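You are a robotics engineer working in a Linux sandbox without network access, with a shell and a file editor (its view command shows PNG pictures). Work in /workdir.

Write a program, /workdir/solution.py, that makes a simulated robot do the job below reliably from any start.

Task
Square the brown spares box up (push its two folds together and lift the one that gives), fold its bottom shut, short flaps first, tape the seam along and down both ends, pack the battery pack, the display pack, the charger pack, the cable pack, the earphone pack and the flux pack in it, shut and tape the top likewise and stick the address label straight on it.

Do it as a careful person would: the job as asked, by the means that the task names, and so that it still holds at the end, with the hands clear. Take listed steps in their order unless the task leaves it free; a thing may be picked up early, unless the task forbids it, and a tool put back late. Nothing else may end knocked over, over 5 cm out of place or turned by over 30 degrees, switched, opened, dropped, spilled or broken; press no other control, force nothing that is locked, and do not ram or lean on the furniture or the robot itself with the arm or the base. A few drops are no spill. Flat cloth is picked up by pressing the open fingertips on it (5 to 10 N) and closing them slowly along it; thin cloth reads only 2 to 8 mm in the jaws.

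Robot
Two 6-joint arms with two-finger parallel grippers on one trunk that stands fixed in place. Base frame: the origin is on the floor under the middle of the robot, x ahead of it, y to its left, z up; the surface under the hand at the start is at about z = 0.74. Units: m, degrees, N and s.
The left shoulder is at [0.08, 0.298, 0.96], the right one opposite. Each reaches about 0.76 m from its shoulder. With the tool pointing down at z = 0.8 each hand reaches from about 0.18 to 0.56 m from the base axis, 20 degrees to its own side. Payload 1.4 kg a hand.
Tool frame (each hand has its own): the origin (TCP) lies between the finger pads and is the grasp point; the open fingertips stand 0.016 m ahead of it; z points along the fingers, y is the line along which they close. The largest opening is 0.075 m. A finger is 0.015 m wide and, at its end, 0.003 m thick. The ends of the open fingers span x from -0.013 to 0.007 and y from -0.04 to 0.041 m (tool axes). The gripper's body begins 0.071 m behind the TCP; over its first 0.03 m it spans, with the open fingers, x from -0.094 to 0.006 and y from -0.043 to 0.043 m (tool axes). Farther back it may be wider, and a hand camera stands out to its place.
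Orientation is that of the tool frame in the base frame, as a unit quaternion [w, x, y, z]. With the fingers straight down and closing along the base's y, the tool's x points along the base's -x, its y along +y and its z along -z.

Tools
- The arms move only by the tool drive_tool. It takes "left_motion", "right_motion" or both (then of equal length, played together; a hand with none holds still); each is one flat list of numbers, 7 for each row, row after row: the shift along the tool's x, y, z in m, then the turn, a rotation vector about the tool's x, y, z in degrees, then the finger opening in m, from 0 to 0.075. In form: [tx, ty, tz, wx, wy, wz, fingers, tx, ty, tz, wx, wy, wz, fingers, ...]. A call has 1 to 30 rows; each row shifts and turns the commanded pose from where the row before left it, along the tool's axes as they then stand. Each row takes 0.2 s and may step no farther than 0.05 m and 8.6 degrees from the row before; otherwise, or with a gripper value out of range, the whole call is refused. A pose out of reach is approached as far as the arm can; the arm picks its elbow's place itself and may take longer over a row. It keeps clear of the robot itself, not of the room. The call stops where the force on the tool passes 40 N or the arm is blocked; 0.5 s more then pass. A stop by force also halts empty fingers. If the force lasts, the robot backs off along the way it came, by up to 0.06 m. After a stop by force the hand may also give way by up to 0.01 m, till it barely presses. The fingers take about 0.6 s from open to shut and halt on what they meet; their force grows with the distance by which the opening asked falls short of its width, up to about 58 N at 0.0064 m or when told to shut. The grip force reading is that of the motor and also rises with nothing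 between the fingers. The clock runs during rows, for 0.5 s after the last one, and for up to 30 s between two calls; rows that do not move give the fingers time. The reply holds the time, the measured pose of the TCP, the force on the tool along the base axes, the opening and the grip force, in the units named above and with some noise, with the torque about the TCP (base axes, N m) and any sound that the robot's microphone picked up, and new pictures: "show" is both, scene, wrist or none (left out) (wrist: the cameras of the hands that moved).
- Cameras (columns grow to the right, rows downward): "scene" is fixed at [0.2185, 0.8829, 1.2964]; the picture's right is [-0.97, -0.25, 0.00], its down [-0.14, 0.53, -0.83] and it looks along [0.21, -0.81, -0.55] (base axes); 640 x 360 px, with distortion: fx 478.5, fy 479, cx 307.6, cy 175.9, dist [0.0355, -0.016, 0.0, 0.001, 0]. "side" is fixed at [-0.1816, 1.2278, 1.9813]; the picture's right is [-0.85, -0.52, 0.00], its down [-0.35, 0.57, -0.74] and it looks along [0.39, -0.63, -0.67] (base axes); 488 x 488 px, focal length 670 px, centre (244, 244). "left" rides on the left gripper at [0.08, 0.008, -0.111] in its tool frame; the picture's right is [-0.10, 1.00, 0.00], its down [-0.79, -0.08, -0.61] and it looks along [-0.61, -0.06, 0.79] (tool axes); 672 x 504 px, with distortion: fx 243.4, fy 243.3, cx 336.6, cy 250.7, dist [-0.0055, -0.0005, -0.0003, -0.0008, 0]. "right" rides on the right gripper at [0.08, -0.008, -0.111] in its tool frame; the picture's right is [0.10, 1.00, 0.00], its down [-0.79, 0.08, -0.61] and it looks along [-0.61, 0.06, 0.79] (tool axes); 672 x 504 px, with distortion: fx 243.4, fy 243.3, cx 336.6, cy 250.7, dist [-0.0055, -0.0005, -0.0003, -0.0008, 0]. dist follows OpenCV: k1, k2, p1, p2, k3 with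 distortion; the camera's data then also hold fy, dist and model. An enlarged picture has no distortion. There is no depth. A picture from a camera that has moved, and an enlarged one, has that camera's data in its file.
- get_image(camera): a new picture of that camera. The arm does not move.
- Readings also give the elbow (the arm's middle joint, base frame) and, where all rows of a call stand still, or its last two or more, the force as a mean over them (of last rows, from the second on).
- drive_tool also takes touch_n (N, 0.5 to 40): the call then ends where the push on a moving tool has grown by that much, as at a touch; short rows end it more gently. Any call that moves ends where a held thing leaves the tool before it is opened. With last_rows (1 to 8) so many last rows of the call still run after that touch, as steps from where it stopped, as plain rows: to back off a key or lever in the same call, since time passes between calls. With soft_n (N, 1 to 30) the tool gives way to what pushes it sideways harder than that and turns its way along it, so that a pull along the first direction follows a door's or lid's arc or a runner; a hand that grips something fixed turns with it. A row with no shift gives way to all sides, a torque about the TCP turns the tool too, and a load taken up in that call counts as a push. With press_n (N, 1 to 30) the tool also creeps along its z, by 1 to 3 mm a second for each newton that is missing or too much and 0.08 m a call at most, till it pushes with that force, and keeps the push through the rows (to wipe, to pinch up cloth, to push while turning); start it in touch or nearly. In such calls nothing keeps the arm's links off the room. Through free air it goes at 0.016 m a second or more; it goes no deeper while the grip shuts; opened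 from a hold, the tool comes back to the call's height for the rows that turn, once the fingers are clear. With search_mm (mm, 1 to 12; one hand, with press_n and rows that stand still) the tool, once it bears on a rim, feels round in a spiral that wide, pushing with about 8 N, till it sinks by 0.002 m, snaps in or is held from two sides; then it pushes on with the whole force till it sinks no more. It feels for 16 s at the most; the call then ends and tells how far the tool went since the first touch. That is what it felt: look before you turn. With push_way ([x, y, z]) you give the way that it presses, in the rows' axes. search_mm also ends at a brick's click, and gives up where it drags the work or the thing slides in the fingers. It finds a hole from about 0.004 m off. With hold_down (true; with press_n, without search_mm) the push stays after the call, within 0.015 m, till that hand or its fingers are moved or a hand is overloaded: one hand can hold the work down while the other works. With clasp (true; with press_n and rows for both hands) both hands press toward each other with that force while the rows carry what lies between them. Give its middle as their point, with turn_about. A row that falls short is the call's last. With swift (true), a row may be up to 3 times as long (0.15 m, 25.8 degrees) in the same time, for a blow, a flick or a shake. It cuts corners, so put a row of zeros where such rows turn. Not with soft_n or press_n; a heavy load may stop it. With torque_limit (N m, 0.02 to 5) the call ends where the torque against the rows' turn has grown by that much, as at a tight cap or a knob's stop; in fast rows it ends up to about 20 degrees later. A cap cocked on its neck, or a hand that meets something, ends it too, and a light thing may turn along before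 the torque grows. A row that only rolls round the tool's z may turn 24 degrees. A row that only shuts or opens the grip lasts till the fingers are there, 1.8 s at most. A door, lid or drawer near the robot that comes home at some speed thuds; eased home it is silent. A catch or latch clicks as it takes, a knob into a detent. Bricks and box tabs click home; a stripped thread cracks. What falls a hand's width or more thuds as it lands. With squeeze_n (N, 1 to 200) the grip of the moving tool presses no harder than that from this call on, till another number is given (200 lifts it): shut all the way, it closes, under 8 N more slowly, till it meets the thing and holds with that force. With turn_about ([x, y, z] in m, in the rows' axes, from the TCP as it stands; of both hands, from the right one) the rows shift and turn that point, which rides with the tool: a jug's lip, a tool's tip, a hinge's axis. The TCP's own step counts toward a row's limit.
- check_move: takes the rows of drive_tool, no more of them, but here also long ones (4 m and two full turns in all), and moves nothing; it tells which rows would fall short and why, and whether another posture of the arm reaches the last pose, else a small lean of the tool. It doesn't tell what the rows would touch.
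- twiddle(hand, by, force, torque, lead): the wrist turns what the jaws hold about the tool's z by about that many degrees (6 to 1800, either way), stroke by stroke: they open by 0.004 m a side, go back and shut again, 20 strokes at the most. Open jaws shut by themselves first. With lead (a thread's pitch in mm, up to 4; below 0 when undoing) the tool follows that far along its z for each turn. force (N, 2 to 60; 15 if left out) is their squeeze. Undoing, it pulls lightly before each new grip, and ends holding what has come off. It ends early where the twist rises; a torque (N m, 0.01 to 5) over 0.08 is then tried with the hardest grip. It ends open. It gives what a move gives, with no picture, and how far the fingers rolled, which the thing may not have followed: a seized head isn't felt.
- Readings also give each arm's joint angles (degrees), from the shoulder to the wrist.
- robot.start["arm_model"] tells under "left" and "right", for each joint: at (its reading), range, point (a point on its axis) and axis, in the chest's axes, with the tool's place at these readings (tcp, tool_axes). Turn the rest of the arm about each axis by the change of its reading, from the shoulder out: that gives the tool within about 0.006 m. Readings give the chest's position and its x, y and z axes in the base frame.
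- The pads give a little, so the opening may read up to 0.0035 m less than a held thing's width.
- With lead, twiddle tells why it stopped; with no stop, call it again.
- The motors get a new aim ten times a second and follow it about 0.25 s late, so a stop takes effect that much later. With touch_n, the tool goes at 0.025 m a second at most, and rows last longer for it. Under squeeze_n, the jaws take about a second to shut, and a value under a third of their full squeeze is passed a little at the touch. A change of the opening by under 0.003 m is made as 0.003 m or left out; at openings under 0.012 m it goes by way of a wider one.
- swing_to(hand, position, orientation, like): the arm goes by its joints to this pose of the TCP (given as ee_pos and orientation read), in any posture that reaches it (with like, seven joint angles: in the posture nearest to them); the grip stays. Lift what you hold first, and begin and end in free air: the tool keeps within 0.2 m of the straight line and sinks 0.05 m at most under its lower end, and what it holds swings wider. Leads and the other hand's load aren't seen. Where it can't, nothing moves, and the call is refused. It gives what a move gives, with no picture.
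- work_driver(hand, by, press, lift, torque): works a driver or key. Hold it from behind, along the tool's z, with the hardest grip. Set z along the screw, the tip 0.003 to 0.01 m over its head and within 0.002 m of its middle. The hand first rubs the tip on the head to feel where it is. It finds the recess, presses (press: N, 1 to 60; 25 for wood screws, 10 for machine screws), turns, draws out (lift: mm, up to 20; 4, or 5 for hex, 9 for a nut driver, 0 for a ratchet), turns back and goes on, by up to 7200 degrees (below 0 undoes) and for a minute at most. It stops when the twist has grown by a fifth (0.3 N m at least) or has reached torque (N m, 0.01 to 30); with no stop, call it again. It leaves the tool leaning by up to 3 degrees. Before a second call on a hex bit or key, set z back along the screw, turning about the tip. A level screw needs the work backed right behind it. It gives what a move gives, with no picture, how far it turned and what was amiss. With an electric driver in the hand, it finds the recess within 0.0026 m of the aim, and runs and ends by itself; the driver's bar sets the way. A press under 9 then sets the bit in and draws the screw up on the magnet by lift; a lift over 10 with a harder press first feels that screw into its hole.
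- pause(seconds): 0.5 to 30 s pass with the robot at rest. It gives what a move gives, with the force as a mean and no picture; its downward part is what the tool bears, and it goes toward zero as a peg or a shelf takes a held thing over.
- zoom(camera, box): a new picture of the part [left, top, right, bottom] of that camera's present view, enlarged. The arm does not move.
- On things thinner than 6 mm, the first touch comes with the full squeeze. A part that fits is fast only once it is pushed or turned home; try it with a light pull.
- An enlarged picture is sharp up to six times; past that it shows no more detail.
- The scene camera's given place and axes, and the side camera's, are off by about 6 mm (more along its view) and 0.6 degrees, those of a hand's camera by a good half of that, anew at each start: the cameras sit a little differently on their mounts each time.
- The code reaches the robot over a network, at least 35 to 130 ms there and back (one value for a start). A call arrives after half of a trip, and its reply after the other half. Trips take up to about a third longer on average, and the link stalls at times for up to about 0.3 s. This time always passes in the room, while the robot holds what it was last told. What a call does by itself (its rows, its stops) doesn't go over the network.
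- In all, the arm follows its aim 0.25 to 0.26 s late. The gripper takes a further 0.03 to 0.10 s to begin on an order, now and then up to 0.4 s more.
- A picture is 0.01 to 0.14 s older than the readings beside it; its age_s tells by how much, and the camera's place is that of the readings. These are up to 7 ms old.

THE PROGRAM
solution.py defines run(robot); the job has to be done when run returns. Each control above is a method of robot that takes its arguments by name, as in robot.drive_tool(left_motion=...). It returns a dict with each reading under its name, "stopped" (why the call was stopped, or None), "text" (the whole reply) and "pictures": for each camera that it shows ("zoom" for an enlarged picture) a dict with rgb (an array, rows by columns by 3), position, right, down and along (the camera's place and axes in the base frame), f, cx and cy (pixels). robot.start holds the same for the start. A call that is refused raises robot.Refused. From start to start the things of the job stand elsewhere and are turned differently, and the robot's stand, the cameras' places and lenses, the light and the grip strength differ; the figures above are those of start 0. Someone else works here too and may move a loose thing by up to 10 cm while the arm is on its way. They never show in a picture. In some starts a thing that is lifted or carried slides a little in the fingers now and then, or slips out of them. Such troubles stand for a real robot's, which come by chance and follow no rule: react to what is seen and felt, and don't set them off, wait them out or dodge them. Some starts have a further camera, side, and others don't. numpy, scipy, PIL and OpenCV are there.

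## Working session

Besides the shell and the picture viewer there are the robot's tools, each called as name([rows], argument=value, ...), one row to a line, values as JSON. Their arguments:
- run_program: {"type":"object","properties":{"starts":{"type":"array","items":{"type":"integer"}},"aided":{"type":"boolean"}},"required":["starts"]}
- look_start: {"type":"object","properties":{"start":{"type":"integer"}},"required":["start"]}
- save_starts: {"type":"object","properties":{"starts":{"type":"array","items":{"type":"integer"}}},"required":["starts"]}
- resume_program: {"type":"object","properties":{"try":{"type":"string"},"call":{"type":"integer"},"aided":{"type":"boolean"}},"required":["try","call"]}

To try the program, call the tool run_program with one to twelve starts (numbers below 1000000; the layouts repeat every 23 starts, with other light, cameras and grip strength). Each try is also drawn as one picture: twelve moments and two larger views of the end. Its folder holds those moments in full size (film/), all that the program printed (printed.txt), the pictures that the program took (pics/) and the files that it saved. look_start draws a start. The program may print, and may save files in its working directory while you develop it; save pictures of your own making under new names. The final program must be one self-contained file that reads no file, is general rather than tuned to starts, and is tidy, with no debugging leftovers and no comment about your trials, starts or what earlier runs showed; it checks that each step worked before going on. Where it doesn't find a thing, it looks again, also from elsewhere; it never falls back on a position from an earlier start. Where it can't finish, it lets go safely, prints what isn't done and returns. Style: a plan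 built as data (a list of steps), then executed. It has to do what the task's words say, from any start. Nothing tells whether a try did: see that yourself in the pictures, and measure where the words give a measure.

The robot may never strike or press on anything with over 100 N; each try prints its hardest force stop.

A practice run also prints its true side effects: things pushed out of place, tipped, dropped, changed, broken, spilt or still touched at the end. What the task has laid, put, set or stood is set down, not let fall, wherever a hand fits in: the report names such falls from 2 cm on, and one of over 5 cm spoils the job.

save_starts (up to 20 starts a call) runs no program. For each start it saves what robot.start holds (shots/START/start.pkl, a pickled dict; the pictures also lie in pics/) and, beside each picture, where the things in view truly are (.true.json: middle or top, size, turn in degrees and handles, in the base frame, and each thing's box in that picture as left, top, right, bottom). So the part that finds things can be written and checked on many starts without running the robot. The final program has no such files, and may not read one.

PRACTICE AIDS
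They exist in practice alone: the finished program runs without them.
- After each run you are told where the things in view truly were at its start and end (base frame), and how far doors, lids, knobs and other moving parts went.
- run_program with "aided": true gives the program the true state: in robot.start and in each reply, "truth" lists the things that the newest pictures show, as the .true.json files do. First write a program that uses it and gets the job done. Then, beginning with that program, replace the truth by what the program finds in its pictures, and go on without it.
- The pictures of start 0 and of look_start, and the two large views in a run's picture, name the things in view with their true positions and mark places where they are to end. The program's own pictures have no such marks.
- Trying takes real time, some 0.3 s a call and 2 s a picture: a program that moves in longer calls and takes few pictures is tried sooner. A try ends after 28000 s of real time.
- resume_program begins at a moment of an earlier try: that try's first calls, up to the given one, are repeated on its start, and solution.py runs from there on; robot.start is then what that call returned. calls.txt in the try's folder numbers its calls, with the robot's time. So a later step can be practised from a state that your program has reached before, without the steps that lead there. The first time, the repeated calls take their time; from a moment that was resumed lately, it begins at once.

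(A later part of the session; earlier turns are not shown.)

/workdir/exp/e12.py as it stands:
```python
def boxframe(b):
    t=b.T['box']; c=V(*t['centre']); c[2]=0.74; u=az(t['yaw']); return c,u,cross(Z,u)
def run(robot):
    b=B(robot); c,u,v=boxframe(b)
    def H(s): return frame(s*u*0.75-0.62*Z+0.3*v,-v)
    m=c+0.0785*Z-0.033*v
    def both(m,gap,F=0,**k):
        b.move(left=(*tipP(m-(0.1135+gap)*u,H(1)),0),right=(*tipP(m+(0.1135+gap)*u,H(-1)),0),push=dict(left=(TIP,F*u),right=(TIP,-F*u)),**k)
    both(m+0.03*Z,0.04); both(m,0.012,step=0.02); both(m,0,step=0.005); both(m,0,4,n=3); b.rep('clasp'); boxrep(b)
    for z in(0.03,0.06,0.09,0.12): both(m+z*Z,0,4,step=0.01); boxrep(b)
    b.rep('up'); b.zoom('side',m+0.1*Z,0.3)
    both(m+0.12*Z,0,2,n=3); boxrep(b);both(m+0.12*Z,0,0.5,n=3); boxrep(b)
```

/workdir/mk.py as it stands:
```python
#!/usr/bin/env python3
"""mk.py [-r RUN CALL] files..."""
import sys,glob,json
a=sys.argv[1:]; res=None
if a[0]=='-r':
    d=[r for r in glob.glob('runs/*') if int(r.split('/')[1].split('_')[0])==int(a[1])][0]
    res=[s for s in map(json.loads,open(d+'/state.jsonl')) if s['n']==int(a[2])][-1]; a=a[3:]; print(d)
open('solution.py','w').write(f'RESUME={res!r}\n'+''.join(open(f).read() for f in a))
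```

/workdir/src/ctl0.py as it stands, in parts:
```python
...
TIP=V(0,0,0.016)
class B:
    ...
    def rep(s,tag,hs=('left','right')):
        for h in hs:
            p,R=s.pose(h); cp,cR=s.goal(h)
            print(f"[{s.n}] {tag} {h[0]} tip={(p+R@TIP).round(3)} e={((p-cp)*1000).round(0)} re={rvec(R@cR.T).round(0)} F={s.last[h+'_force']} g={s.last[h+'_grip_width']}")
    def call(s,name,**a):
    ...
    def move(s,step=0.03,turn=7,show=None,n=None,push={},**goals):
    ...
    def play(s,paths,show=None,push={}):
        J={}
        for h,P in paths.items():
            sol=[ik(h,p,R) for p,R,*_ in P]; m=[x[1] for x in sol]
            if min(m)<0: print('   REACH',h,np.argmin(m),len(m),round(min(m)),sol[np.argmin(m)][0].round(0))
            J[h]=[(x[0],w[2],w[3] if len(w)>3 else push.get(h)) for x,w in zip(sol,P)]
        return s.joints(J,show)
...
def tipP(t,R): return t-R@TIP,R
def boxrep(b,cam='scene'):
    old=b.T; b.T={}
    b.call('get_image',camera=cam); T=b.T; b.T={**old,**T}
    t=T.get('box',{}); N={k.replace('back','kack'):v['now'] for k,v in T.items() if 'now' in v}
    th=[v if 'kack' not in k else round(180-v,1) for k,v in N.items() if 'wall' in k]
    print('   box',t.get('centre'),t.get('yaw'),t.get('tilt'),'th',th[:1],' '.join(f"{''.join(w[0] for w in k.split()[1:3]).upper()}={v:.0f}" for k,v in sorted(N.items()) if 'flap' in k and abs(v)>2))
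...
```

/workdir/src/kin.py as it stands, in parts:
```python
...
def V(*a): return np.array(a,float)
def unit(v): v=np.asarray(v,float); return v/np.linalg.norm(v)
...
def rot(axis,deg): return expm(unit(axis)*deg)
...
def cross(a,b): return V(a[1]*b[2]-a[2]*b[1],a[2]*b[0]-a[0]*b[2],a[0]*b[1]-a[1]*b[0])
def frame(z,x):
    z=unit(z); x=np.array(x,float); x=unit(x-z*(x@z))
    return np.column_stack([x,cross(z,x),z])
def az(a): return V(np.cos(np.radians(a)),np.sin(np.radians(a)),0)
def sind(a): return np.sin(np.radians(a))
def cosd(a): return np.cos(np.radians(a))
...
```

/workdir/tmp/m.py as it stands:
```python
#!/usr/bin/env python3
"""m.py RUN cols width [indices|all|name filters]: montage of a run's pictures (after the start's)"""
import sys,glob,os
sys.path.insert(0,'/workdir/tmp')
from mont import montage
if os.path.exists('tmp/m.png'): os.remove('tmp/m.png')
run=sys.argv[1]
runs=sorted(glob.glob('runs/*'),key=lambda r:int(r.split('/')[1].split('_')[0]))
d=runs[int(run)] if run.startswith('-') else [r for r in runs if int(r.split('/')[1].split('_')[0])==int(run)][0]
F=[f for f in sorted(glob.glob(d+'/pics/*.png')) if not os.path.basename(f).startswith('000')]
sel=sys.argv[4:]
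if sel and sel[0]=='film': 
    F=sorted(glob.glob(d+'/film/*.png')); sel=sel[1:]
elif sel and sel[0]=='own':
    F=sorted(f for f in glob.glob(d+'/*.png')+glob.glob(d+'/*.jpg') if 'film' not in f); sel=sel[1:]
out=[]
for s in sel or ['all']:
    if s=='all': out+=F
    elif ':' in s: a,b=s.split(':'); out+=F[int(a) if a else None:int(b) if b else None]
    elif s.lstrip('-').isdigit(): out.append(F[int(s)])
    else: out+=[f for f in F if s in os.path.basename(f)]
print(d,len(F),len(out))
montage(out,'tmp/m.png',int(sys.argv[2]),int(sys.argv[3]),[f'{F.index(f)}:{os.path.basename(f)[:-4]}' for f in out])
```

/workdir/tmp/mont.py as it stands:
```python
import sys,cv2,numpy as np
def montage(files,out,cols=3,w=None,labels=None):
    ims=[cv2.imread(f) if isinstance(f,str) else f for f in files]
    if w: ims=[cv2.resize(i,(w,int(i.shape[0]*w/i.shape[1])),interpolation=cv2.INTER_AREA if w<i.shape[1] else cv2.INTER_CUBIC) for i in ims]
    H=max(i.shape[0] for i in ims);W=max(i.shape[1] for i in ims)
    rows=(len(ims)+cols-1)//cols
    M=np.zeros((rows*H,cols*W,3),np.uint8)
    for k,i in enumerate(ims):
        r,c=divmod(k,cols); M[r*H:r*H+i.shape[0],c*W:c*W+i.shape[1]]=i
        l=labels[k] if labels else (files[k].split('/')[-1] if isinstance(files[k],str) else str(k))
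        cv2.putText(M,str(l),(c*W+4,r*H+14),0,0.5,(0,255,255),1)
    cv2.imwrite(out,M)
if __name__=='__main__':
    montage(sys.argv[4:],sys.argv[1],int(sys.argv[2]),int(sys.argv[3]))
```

```bash
cd /workdir && tmp/m.py -1 3 480 0 2 4 zoom -2 -1
```

```text
runs/026_start12 9 6
```

View /workdir/tmp/m.png

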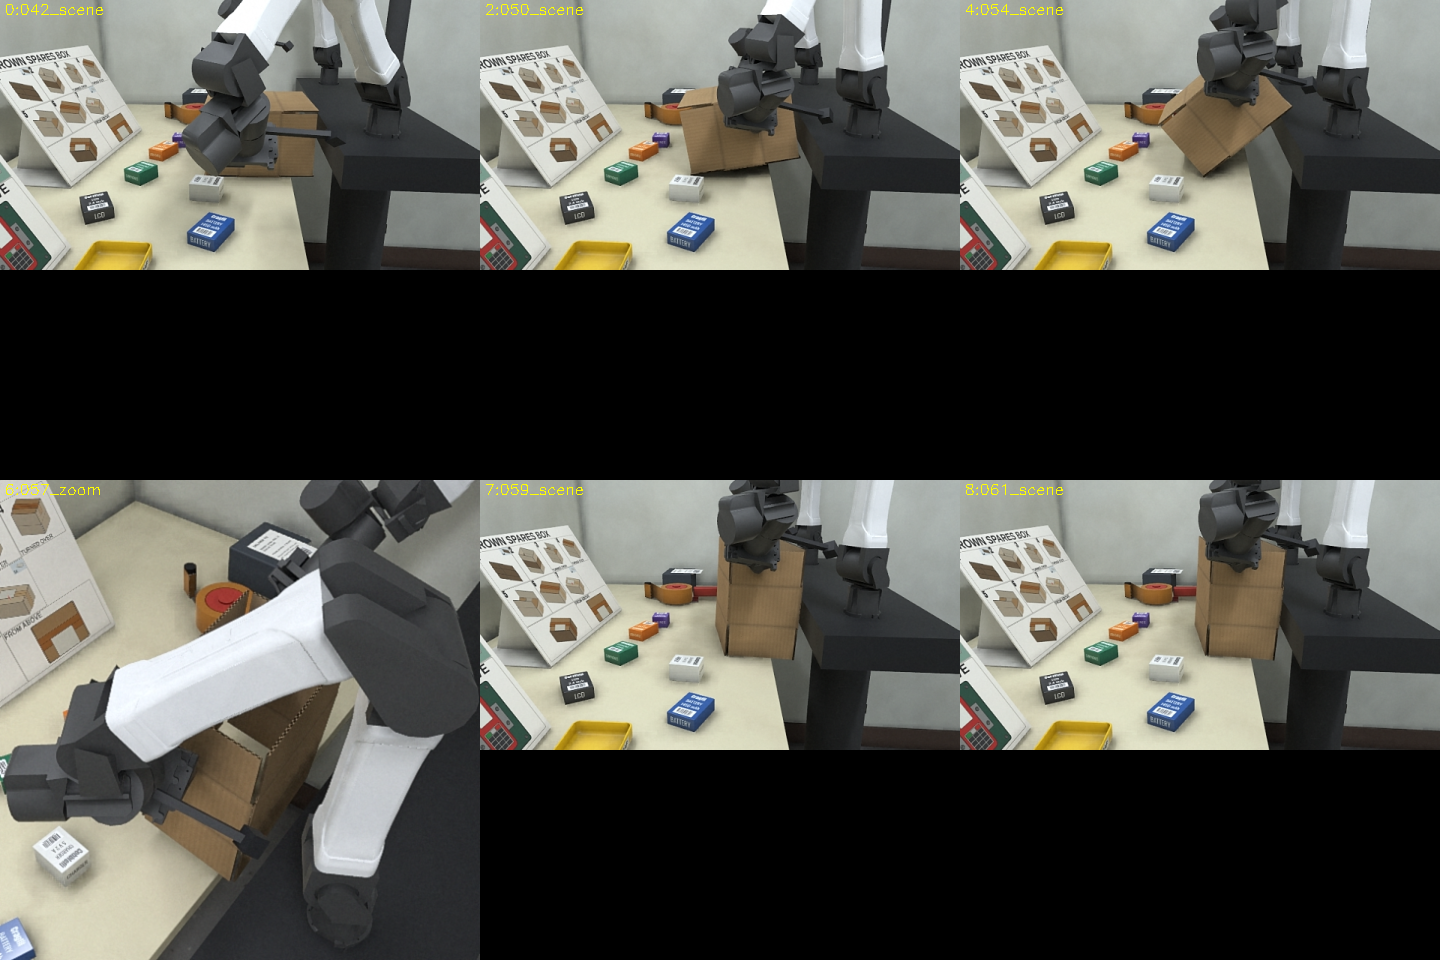

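```bash
cd /workdir
cat > exp/e13.py <<'E'
def standing(b):
    """centre of the footprint, length axis, width axis"""
    b.T={k:v for k,v in b.T.items() if not k.startswith('box')}; boxrep(b); b.call('get_image',camera='side')
    t=b.T['box inside']; c=V(*t['top']); c[2]=0.74; u=az(b.T['box']['yaw']) if 'box' in b.T else az(t['yaw'])
    if u[1]>0: u=-u
    return c,u,cross(Z,u)
def run(robot):
    b=B(robot); u=az(-87); v=cross(Z,u)
    def H(s): return frame(s*u*0.75-0.62*Z+0.3*v,-v)
    def both(m,gap,F=0,**k):
        b.move(left=(*tipP(m-(0.1135+gap)*u,H(1)),0),right=(*tipP(m+(0.1135+gap)*u,H(-1)),0),push=dict(left=(TIP,F*u),right=(TIP,-F*u)),**k)
    u=az(-90); v=cross(Z,u)
    m=V(0.41,0.03,0.9385); both(m,0,4,step=0.02); m[2]=0.74+0.124+0.033-0.002; both(m,0,4,step=0.01); both(m,0.03,step=0.01)
    c,u,v=standing(b); print(c,u)
    top=0.74+0.124+0.045
    def F(s,a): return frame(s*u*sind(a)-cosd(a)*Z+0.25*v,-v)
    def two(d,z,a,**k):
        b.move(left=(*tipP(c-d*u+(z-0.74)*Z,F(1,a)),0),right=(*tipP(c+d*u+(z-0.74)*Z,F(-1,a)),0),**k)
    two(0.15,top+0.055,35); two(0.11,top+0.055,35,step=0.01)
    def arc(angs,r=0.055):
        P=lambda s:[(*tipP(c-s*(0.112-r*sind(t)+0.004*cosd(t))*u+(top-0.74+r*cosd(t)+0.002*sind(t))*Z,F(s,np.interp(t,[0,60,100],[35,25,15]))),0) for t in angs]
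        b.play(dict(left=P(1),right=P(-1)))
    for A,hold in ((45,0),(90,0),(90,6),(120,0),(120,6)):
        arc(range(0,A+1,5)); boxrep(b)
        if hold: b.call('pause',seconds=hold)
        arc(list(range(A,0,-10))+[0,-10]); boxrep(b)
    b.rep('end')
E
./mk.py -r 26 45 src/kin.py src/ctl0.py exp/e13.py; sed -i 's/^def montage(\(.*\)$/def montage(\1/' tmp/mont.py; cat tmp/mont.py
```

```text
runs/026_start12
import sys,cv2,numpy as np
def montage(files,out,cols=3,w=None,labels=None):
    ims=[cv2.imread(f) if isinstance(f,str) else f for f in files]
    if w: ims=[cv2.resize(i,(w,int(i.shape[0]*w/i.shape[1])),interpolation=cv2.INTER_AREA if w<i.shape[1] else cv2.INTER_CUBIC) for i in ims]
    H=max(i.shape[0] for i in ims);W=max(i.shape[1] for i in ims)
    rows=(len(ims)+cols-1)//cols
    M=np.zeros((rows*H,cols*W,3),np.uint8)
    for k,i in enumerate(ims):
        r,c=divmod(k,cols); M[r*H:r*H+i.shape[0],c*W:c*W+i.shape[1]]=i
        l=labels[k] if labels else (files[k].split('/')[-1] if isinstance(files[k],str) else str(k))
        cv2.putText(M,str(l),(c*W+4,r*H+14),0,0.5,(0,255,255),1)
    cv2.imwrite(out,M)
if __name__=='__main__':
    montage(sys.argv[4:],sys.argv[1],int(sys.argv[2]),int(sys.argv[3]))
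```

resume_program(try="026_start12", call=45, aided=true)

```text
start 12: the program ran to its end; ended at 126 s after 29 calls; force stops 0; side effects: none; picture: runs/027_start12/film.png
truly, at the start (base frame, m): brown spares box middle [0.317, 0.166, 0.742], turned -85.0 degrees; battery pack middle [0.385, 0.516, 0.751], turned 157.0 degrees; brown spares box inside top [0.275, 0.163, 0.818], turned -85.0 degrees; display pack middle [0.605, 0.454, 0.752], turned -148.0 degrees; charger pack middle [0.411, 0.372, 0.758], turned 83.0 degrees; cable pack middle [0.555, 0.154, 0.754], turned -22.0 degrees; earphone pack middle [0.569, 0.302, 0.755], turned 152.0 degrees; flux pack middle [0.527, 0.069, 0.756], turned 2.0 degrees; address label middle [0.509, -0.354, 0.815], turned -93.0 degrees; brown spares box left bottom flap middle [0.232, 0.194, 0.748], turned to 0.0 degrees (shut 90.0, open 0.0); brown spares box left wall middle [0.314, 0.201, 0.748], turned to 2.0 degrees (shut 90.0, open 0.0); brown spares box front bottom flap middle [0.231, 0.159, 0.742], turned to 0.0 degrees (shut 90.0, open 0.0); brown spares box left top flap middle [0.396, 0.209, 0.748], turned to 0.0 degrees (shut 90.0, open 0.0); label feeder middle [0.535, -0.355, 0.777], turned -93.0 degrees; brown spares box front top flap middle [0.403, 0.174, 0.742], turned to 0.0 degrees (shut 90.0, open 0.0); red tape gun middle [0.489, -0.195, 0.769], turned 7.0 degrees
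truly, at the end (base frame, m): brown spares box middle [0.275, -0.011, 0.864], turned -14.0 degrees; battery pack middle [0.385, 0.516, 0.751], turned 157.0 degrees; brown spares box inside top [0.294, 0.063, 0.906], turned -14.0 degrees; display pack middle [0.605, 0.454, 0.752], turned -148.0 degrees; charger pack middle [0.412, 0.375, 0.758], turned 83.0 degrees; cable pack middle [0.555, 0.154, 0.754], turned -22.0 degrees; earphone pack middle [0.569, 0.302, 0.755], turned 152.0 degrees; flux pack middle [0.539, 0.09, 0.756], turned -16.0 degrees; brown spares box back bottom flap middle [0.378, 0.101, 0.95], turned to 1.3 degrees (shut 90.0, open 0.0); brown spares box right bottom flap middle [0.434, 0.017, 0.946], turned to 1.4 degrees (shut 90.0, open 0.0); brown spares box back wall middle [0.378, 0.102, 0.864], turned to 118.5 degrees (shut 90.0, open 0.0); brown spares box right wall middle [0.435, 0.017, 0.864], turned to 61.5 degrees (shut 90.0, open 0.0); brown spares box left bottom flap middle [0.22, 0.073, 0.946], turned to 3.0 degrees (shut 90.0, open 0.0); brown spares box front bottom flap middle [0.275, -0.012, 0.95], turned to -1.3 degrees (shut 90.0, open 0.0); brown spares box right top flap middle [0.434, 0.017, 0.782], turned to -0.0 degrees (shut 90.0, open 0.0); brown spares box back top flap middle [0.378, 0.101, 0.778], turned to 1.1 degrees (shut 90.0, open 0.0)
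truly, parts that move: brown spares box left bottom flap turns from 90 (shut) to 0 (open) degrees: 0 at the start, 0 to 13.5 on the way, 3 at the end; brown spares box left wall turns from 90 (shut) to 0 (open) degrees: 2 at the start, 2 to 92.3 on the way, 61.6 at the end; brown spares box front bottom flap turns from 90 (shut) to 0 (open) degrees: 0 at the start, -4.5 to 1.2 on the way, -1.3 at the end; brown spares box left top flap turns from 90 (shut) to 0 (open) degrees: 0 at the start, 0 to 1.3 on the way, 1.3 at the end; brown spares box front top flap turns from 90 (shut) to 0 (open) degrees: 0 at the start, 0 to 0 on the way, 0 at the end; brown spares box right wall turns from 90 (shut) to 0 (open) degrees: 92.3 at the start, 35.3 to 92.3 on the way, 61.5 at the end; brown spares box right top flap turns from 90 (shut) to 0 (open) degrees: -0 at the start, -0 to -0 on the way, -0 at the end; brown spares box right bottom flap turns from 90 (shut) to 0 (open) degrees: -0 at the start, -0 to 13.7 on the way, 1.4 at the end
   box [0.353, 0.034, 0.864] -72.0 90 th [68.1] 
[0.426 0.057 0.74 ] [ 0.309  -0.9511  0.    ]
   box [0.352, 0.051, 0.864] -68.0 90 th [71.4] LB=14 RB=14
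   box [0.348, 0.045, 0.864] -63.0 90 th [71.4] 
   box [0.343, 0.051, 0.864] -30.0 90 th [35.3] FB=-4 KB=-2 LB=7 RB=5
   box [0.343, 0.013, 0.864] -31.0 90 th [60.5] LB=3
   box [0.297, 0.013, 0.864] -14.0 90 th [45.9] LB=3
   box [0.296, 0.003, 0.864] -20.0 90 th [61.6] LB=3
   box [0.28, -0.008, 0.864] -13.0 90 th [55.6] LB=3
   box [0.278, -0.008, 0.864] -16.0 90 th [62.4] LB=3
   box [0.276, -0.012, 0.864] -13.0 90 th [59.2] LB=3
   box [0.275, -0.011, 0.864] -14.0 90 th [61.5] LB=3
[74] end l tip=[0.387 0.178 0.964] e=[-1.  1.  1.] re=[-0.  0.  0.] F=[3.9, -0.3, 1.6] g=0.0
[74] end r tip=[ 0.467 -0.062  0.96 ] e=[ 2.  0. -3.] re=[-0.  0. -0.] F=[-2.2, 0.1, -1.0] g=0.0
```

```bash
cd /workdir && cat > exp/e13.py <<'E'
def look(b):
    b.T={k:v for k,v in b.T.items() if not k.startswith('box')}; b.call('get_image',camera='side'); T=dict(b.T); boxrep(b); b.T={**T,**b.T}
def part(b,side,end):
    for k in (f'box {side} {end} flap',f'box {side} wall'):
        if k in b.T: return V(*b.T[k]['centre'])
def run(robot):
    b=B(robot); u=az(-90); v=cross(Z,u)
    def H(s): return frame(s*u*0.75-0.62*Z+0.3*v,-v)
    def both(m,gap,F=0,**k):
        b.move(left=(*tipP(m-(0.1135+gap)*u,H(1)),0),right=(*tipP(m+(0.1135+gap)*u,H(-1)),0),push=dict(left=(TIP,F*u),right=(TIP,-F*u)),**k)
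    m=V(0.40,0.03,0.9385); both(m,0,4,step=0.02); m[2]=0.74+0.124+0.033-0.002; both(m,0,4,step=0.01); both(m,0.03,step=0.01)
    look(b); L=part(b,'left','bottom'); R=part(b,'right','bottom'); print(L,R)
    hinge=0.74+0.124+0.045; c=(L+R)/2; c[2]=hinge; u=unit((R-L)*V(1,1,0)); v=cross(Z,u)
    th=b.T['box right wall']['now']
    def P(s,d,z,g,skew=0,w=0):
        R=rot(Z,skew)@frame(-Z+0.3*v,-v); return (*tipP(c+s*d*u+z*Z+w*v,R),g)
    b.move(left=P(-1,0.16,0.1,0.07),right=P(1,0.16,0.1,0.07))
    sk=90-th
    b.move(left=P(-1,0.111,0.1,0.07,sk),right=P(1,0.111,0.1,0.07,sk))
    b.move(left=P(-1,0.111,0.045,0.07,sk),right=P(1,0.111,0.045,0.07,sk),step=0.015)
    b.move(left=P(-1,0.111,0.045,0,sk),right=P(1,0.111,0.045,0,sk),n=4); b.rep('pinch'); look(b)
    c=V(0.40,0.03,hinge); u=az(-85); v=cross(Z,u)
    b.move(left=P(-1,0.111,0.055,0),right=P(1,0.111,0.055,0),step=0.01); look(b)
    b.move(left=P(-1,0.111,0.055,0,-62),right=P(1,0.111,0.055,0,-62),turn=5); b.rep('skew'); look(b)
    b.call('pause',seconds=5)
    b.move(left=P(-1,0.111,0.055,0),right=P(1,0.111,0.055,0),turn=5); b.move(left=P(-1,0.111,0.044,0),right=P(1,0.111,0.044,0),step=0.005); look(b)
    b.move(right=P(1,0.111,0.044,0.07),n=3); b.move(right=P(1,0.111,0.1,0.07)); look(b)
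E
./mk.py -r 26 45 src/kin.py src/ctl0.py exp/e13.py; python3 - <<'E'
s=open('/workdir/tmp/mont.py').read()
s=s.replace("    H=max(i.shape[0] for i in ims);","    h0=min(i.shape[0] for i in ims); ims=[cv2.resize(i,(int(i.shape[1]*h0/i.shape[0]),h0),interpolation=cv2.INTER_AREA) if i.shape[0]>1.4*h0 else i for i in ims]\n    H=max(i.shape[0] for i in ims);")
open('/workdir/tmp/mont.py','w').write(s)
E
```

```text
runs/026_start12
```

resume_program(try="026_start12", call=45, aided=true)

```text
start 12: the program ran to its end; ended at 96 s after 26 calls; force stops 0; side effects: so carton left bottom is still touched; picture: runs/028_start12/film.png
truly, at the start (base frame, m): brown spares box middle [0.317, 0.166, 0.742], turned -85.0 degrees; battery pack middle [0.385, 0.516, 0.751], turned 157.0 degrees; brown spares box inside top [0.275, 0.163, 0.818], turned -85.0 degrees; display pack middle [0.605, 0.454, 0.752], turned -148.0 degrees; charger pack middle [0.411, 0.372, 0.758], turned 83.0 degrees; cable pack middle [0.555, 0.154, 0.754], turned -22.0 degrees; earphone pack middle [0.569, 0.302, 0.755], turned 152.0 degrees; flux pack middle [0.527, 0.069, 0.756], turned 2.0 degrees; address label middle [0.509, -0.354, 0.815], turned -93.0 degrees; brown spares box left bottom flap middle [0.232, 0.194, 0.748], turned to 0.0 degrees (shut 90.0, open 0.0); brown spares box left wall middle [0.314, 0.201, 0.748], turned to 2.0 degrees (shut 90.0, open 0.0); brown spares box front bottom flap middle [0.231, 0.159, 0.742], turned to 0.0 degrees (shut 90.0, open 0.0); brown spares box left top flap middle [0.396, 0.209, 0.748], turned to 0.0 degrees (shut 90.0, open 0.0); label feeder middle [0.535, -0.355, 0.777], turned -93.0 degrees; brown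 spares box front top flap middle [0.403, 0.174, 0.742], turned to 0.0 degrees (shut 90.0, open 0.0); red tape gun middle [0.489, -0.195, 0.769], turned 7.0 degrees
truly, at the end (base frame, m): brown spares box middle [0.32, 0.024, 0.865], turned -78.0 degrees; battery pack middle [0.385, 0.516, 0.751], turned 157.0 degrees; brown spares box inside top [0.395, 0.04, 0.907], turned -78.0 degrees; display pack middle [0.605, 0.454, 0.752], turned -148.0 degrees; charger pack middle [0.412, 0.375, 0.758], turned 83.0 degrees; cable pack middle [0.555, 0.154, 0.754], turned -22.0 degrees; earphone pack middle [0.569, 0.302, 0.755], turned 152.0 degrees; flux pack middle [0.527, 0.069, 0.756], turned 2.0 degrees; address label middle [0.509, -0.354, 0.815], turned -93.0 degrees; brown spares box left bottom flap middle [0.374, 0.141, 0.948], turned to 0.8 degrees (shut 90.0, open 0.0); brown spares box right bottom flap middle [0.42, -0.077, 0.947], turned to 1.5 degrees (shut 90.0, open 0.0); brown spares box left wall middle [0.373, 0.141, 0.865], turned to 83.4 degrees (shut 90.0, open 0.0); brown spares box back bottom flap middle [0.473, 0.04, 0.951], turned to -0.0 degrees (shut 90.0, open 0.0); brown spares box front bottom flap middle [0.321, 0.024, 0.951], turned to 0.8 degrees (shut 90.0, open 0.0); brown spares box right wall middle [0.42, -0.077, 0.864], turned to 83.4 degrees (shut 90.0, open 0.0); brown spares box back wall middle [0.473, 0.04, 0.864], turned to 96.6 degrees (shut 90.0, open 0.0)
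truly, parts that move: brown spares box left bottom flap turns from 90 (shut) to 0 (open) degrees: 0 at the start, 0 to 2.1 on the way, 0.8 at the end; brown spares box left wall turns from 90 (shut) to 0 (open) degrees: 2 at the start, 2 to 99.7 on the way, 83.4 at the end; brown spares box front bottom flap turns from 90 (shut) to 0 (open) degrees: 0 at the start, 0 to 1.2 on the way, 0.8 at the end; brown spares box left top flap turns from 90 (shut) to 0 (open) degrees: 0 at the start, 0 to 1.3 on the way, 1.3 at the end; brown spares box front top flap turns from 90 (shut) to 0 (open) degrees: 0 at the start, 0 to 0 on the way, 0 at the end; brown spares box right bottom flap turns from 90 (shut) to 0 (open) degrees: -0 at the start, -3.1 to 3 on the way, 1.5 at the end; brown spares box right wall turns from 90 (shut) to 0 (open) degrees: 83.1 at the start, 23.8 to 99.7 on the way, 83.4 at the end; brown spares box right top flap turns from 90 (shut) to 0 (open) degrees: -0 at the start, -0 to -0 on the way, -0 at the end
   box [0.337, 0.036, 0.864] -76.0 90 th [70.7] 
[0.386 0.139 0.946] [ 0.44  -0.078  0.946]
[54] pinch l tip=[0.383 0.141 0.954] e=[-3.  3.  0.] re=[ 0.  1. -0.] F=[3.8, -0.8, 1.2] g=0.0025
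[54] pinch r tip=[ 0.444 -0.077  0.951] e=[ 4.  0. -3.] re=[-0. -0. -1.] F=[0.8, -1.5, 0.2] g=0.0027
   box [0.347, -0.01, 0.864] -67.0 90 th [99.7] LB=2 RB=3
   box [0.32, 0.022, 0.873] -77.0 90 th [82.7] 
[60] skew l tip=[0.387 0.131 0.965] e=[-3. -9.  1.] re=[-2.  1.  3.] F=[-3.5, -2.4, -2.3] g=0.0027
[60] skew r tip=[ 0.41  -0.072  0.962] e=[ 0.  9. -2.] re=[ 1. -1.  1.] F=[-6.5, -0.9, -3.9] g=0.0025
   box [0.351, 0.096, 0.876] -79.0 91 th [24.0] RB=-3
   box [0.32, 0.024, 0.865] -78.0 90 th [84.1] 
   box [0.32, 0.024, 0.865] -78.0 90 th [83.4]
```

```bash
cd /workdir && ls . exp src tmp runs && cat mk.py && cat src/kin.py
```

```text
.:
exp
mk.py
mk.sh
pics
runs
shots
solution.py
src
start0
tmp

exp:
cal.py
e1.py
e10.py
e11.py
e12.py
e13.py
e2.py
e3.py
e4.py
e5.py
e6.py
e7.py
e8.py
e9.py

runs:
003_start19
004_start12
005_start12
006_start12
007_start12
008_start12
009_start12
010_start16
011_start0
011_start13
012_start16
013_start16
014_start16
015_start16
016_start16
017_start13
018_start13
019_start12
020_start12
021_start12
021_start16
022_start12
023_start12
024_start12
025_start12
026_start12
027_start12
028_start12

src:
base0.py
ctl0.py
kin.py

tmp:
a.py
k.py
k2.py
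m.png
m.py
m1.png
m2.png
mont.py
ov.py
vis.py
#!/usr/bin/env python3
"""mk.py [-r RUN CALL] files..."""
import sys,glob,json
a=sys.argv[1:]; res=None
if a[0]=='-r':
    d=[r for r in glob.glob('runs/*') if int(r.split('/')[1].split('_')[0])==int(a[1])][0]
    res=[s for s in map(json.loads,open(d+'/state.jsonl')) if s['n']==int(a[2])][-1]; a=a[3:]; print(d)
open('solution.py','w').write(f'RESUME={res!r}\n'+''.join(open(f).read() for f in a))
import numpy as np, cv2, json, pickle
from scipy.spatial.transform import Rotation as Rot
np.set_printoptions(suppress=True,precision=4,linewidth=220)
def V(*a): return np.array(a,float)
def unit(v): v=np.asarray(v,float); return v/np.linalg.norm(v)
def quat2R(q): return Rot.from_quat([q[1],q[2],q[3],q[0]]).as_matrix()
def expm(v): return cv2.Rodrigues(np.radians(np.asarray(v,float)))[0]
def rot(axis,deg): return expm(unit(axis)*deg)
def rvec(R): return np.degrees(Rot.from_matrix(R).as_rotvec())
def cross(a,b): return V(a[1]*b[2]-a[2]*b[1],a[2]*b[0]-a[0]*b[2],a[0]*b[1]-a[1]*b[0])
def frame(z,x):
    z=unit(z); x=np.array(x,float); x=unit(x-z*(x@z))
    return np.column_stack([x,cross(z,x),z])
def az(a): return V(np.cos(np.radians(a)),np.sin(np.radians(a)),0)
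def sind(a): return np.sin(np.radians(a))
def cosd(a): return np.cos(np.radians(a))
X,Y,Z=np.eye(3)
DOWN=frame(-Z,-X)
SIDE={'left':1.0,'right':-1.0}
LO=V(-148,-88,2,-88,2,-118); HI=V(173,118,175,88,178,118)
LINKS=[V(0.02,0,0),V(0,0,0.264),V(0.245,0,0.06),V(0.074,0,0),V(0,0,0),V(0.1663,0,-0.044)]
REST=V(0,0,90,0,90,0)
def chain(h,q):
    """joint points, joint axes and the tool pose for six joint readings"""
    s=-SIDE[h]; p=V(0.06,0.3*SIDE[h],0.96); R=np.eye(3); pts=[]; axes=[]
    for axis,a,link in zip((s*Z,Y,Y,Y,-s*Z,s*X),q-REST,LINKS):
        pts.append(p); axes.append(R@axis); R=R@expm(axis*a); p=p+R@link
    return np.array(pts),np.array(axes),p,R@np.array([[0,0,1],[0,1,0],[-1,0,0.]])
def fk(h,q): return chain(h,q)[2:]
def ik(h,p,R):
    """joint readings and the least margin to a limit in degrees (negative: out of reach)"""
    s=-SIDE[h]
    W=p-0.1663*R[:,2]-0.044*R[:,0]-V(0.06,0.3*SIDE[h],0.96)
    a=np.arctan2(W[1],W[0]); e=V(np.cos(a),np.sin(a),0); n=V(-e[1],e[0],0)
    z=R[:,2]; pitch=np.arctan2(-z[2],z@e); yaw=np.arcsin(np.clip(z@n,-1,1))
    r=np.hypot(W[0],W[1])-0.02-0.074*np.cos(pitch); v=W[2]+0.074*np.sin(pitch)
    l1,l2=0.264,np.hypot(0.245,0.06); d=np.hypot(r,v)
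    over=d-(l1+l2-0.002); d=np.clip(d,0.03,l1+l2-0.002)
    q2=np.pi/2-np.arctan2(v,r)-np.arccos(np.clip((l1*l1+d*d-l2*l2)/(2*l1*d),-1,1))
    q3=np.pi-np.arccos(np.clip((l1*l1+l2*l2-d*d)/(2*l1*l2),-1,1))+np.arctan2(0.06,0.245)
    q4=pitch-q2-(q3-np.pi/2)
    u=e*np.cos(pitch)-Z*np.sin(pitch); up=cross(u,n)
    roll=np.arctan2(-R[:,0]@cross(z,up),-R[:,0]@up)
    q=np.degrees([s*a,q2,q3,q4,np.pi/2-s*yaw,s*roll]); q[3]=(q[3]+180)%360-180
    return q,min((q-LO).min(),(HI-q).min(),-over*1000)
def six(q7): return np.delete(np.array(q7,float),2)
def torques(h,q,point,force):
    """joint torques of a force that acts on the tool at a point (tool frame)"""
    pts,axes,p,R=chain(h,q)
    return np.einsum('ij,ij->i',axes,np.cross(p+R@point-pts,force))
```

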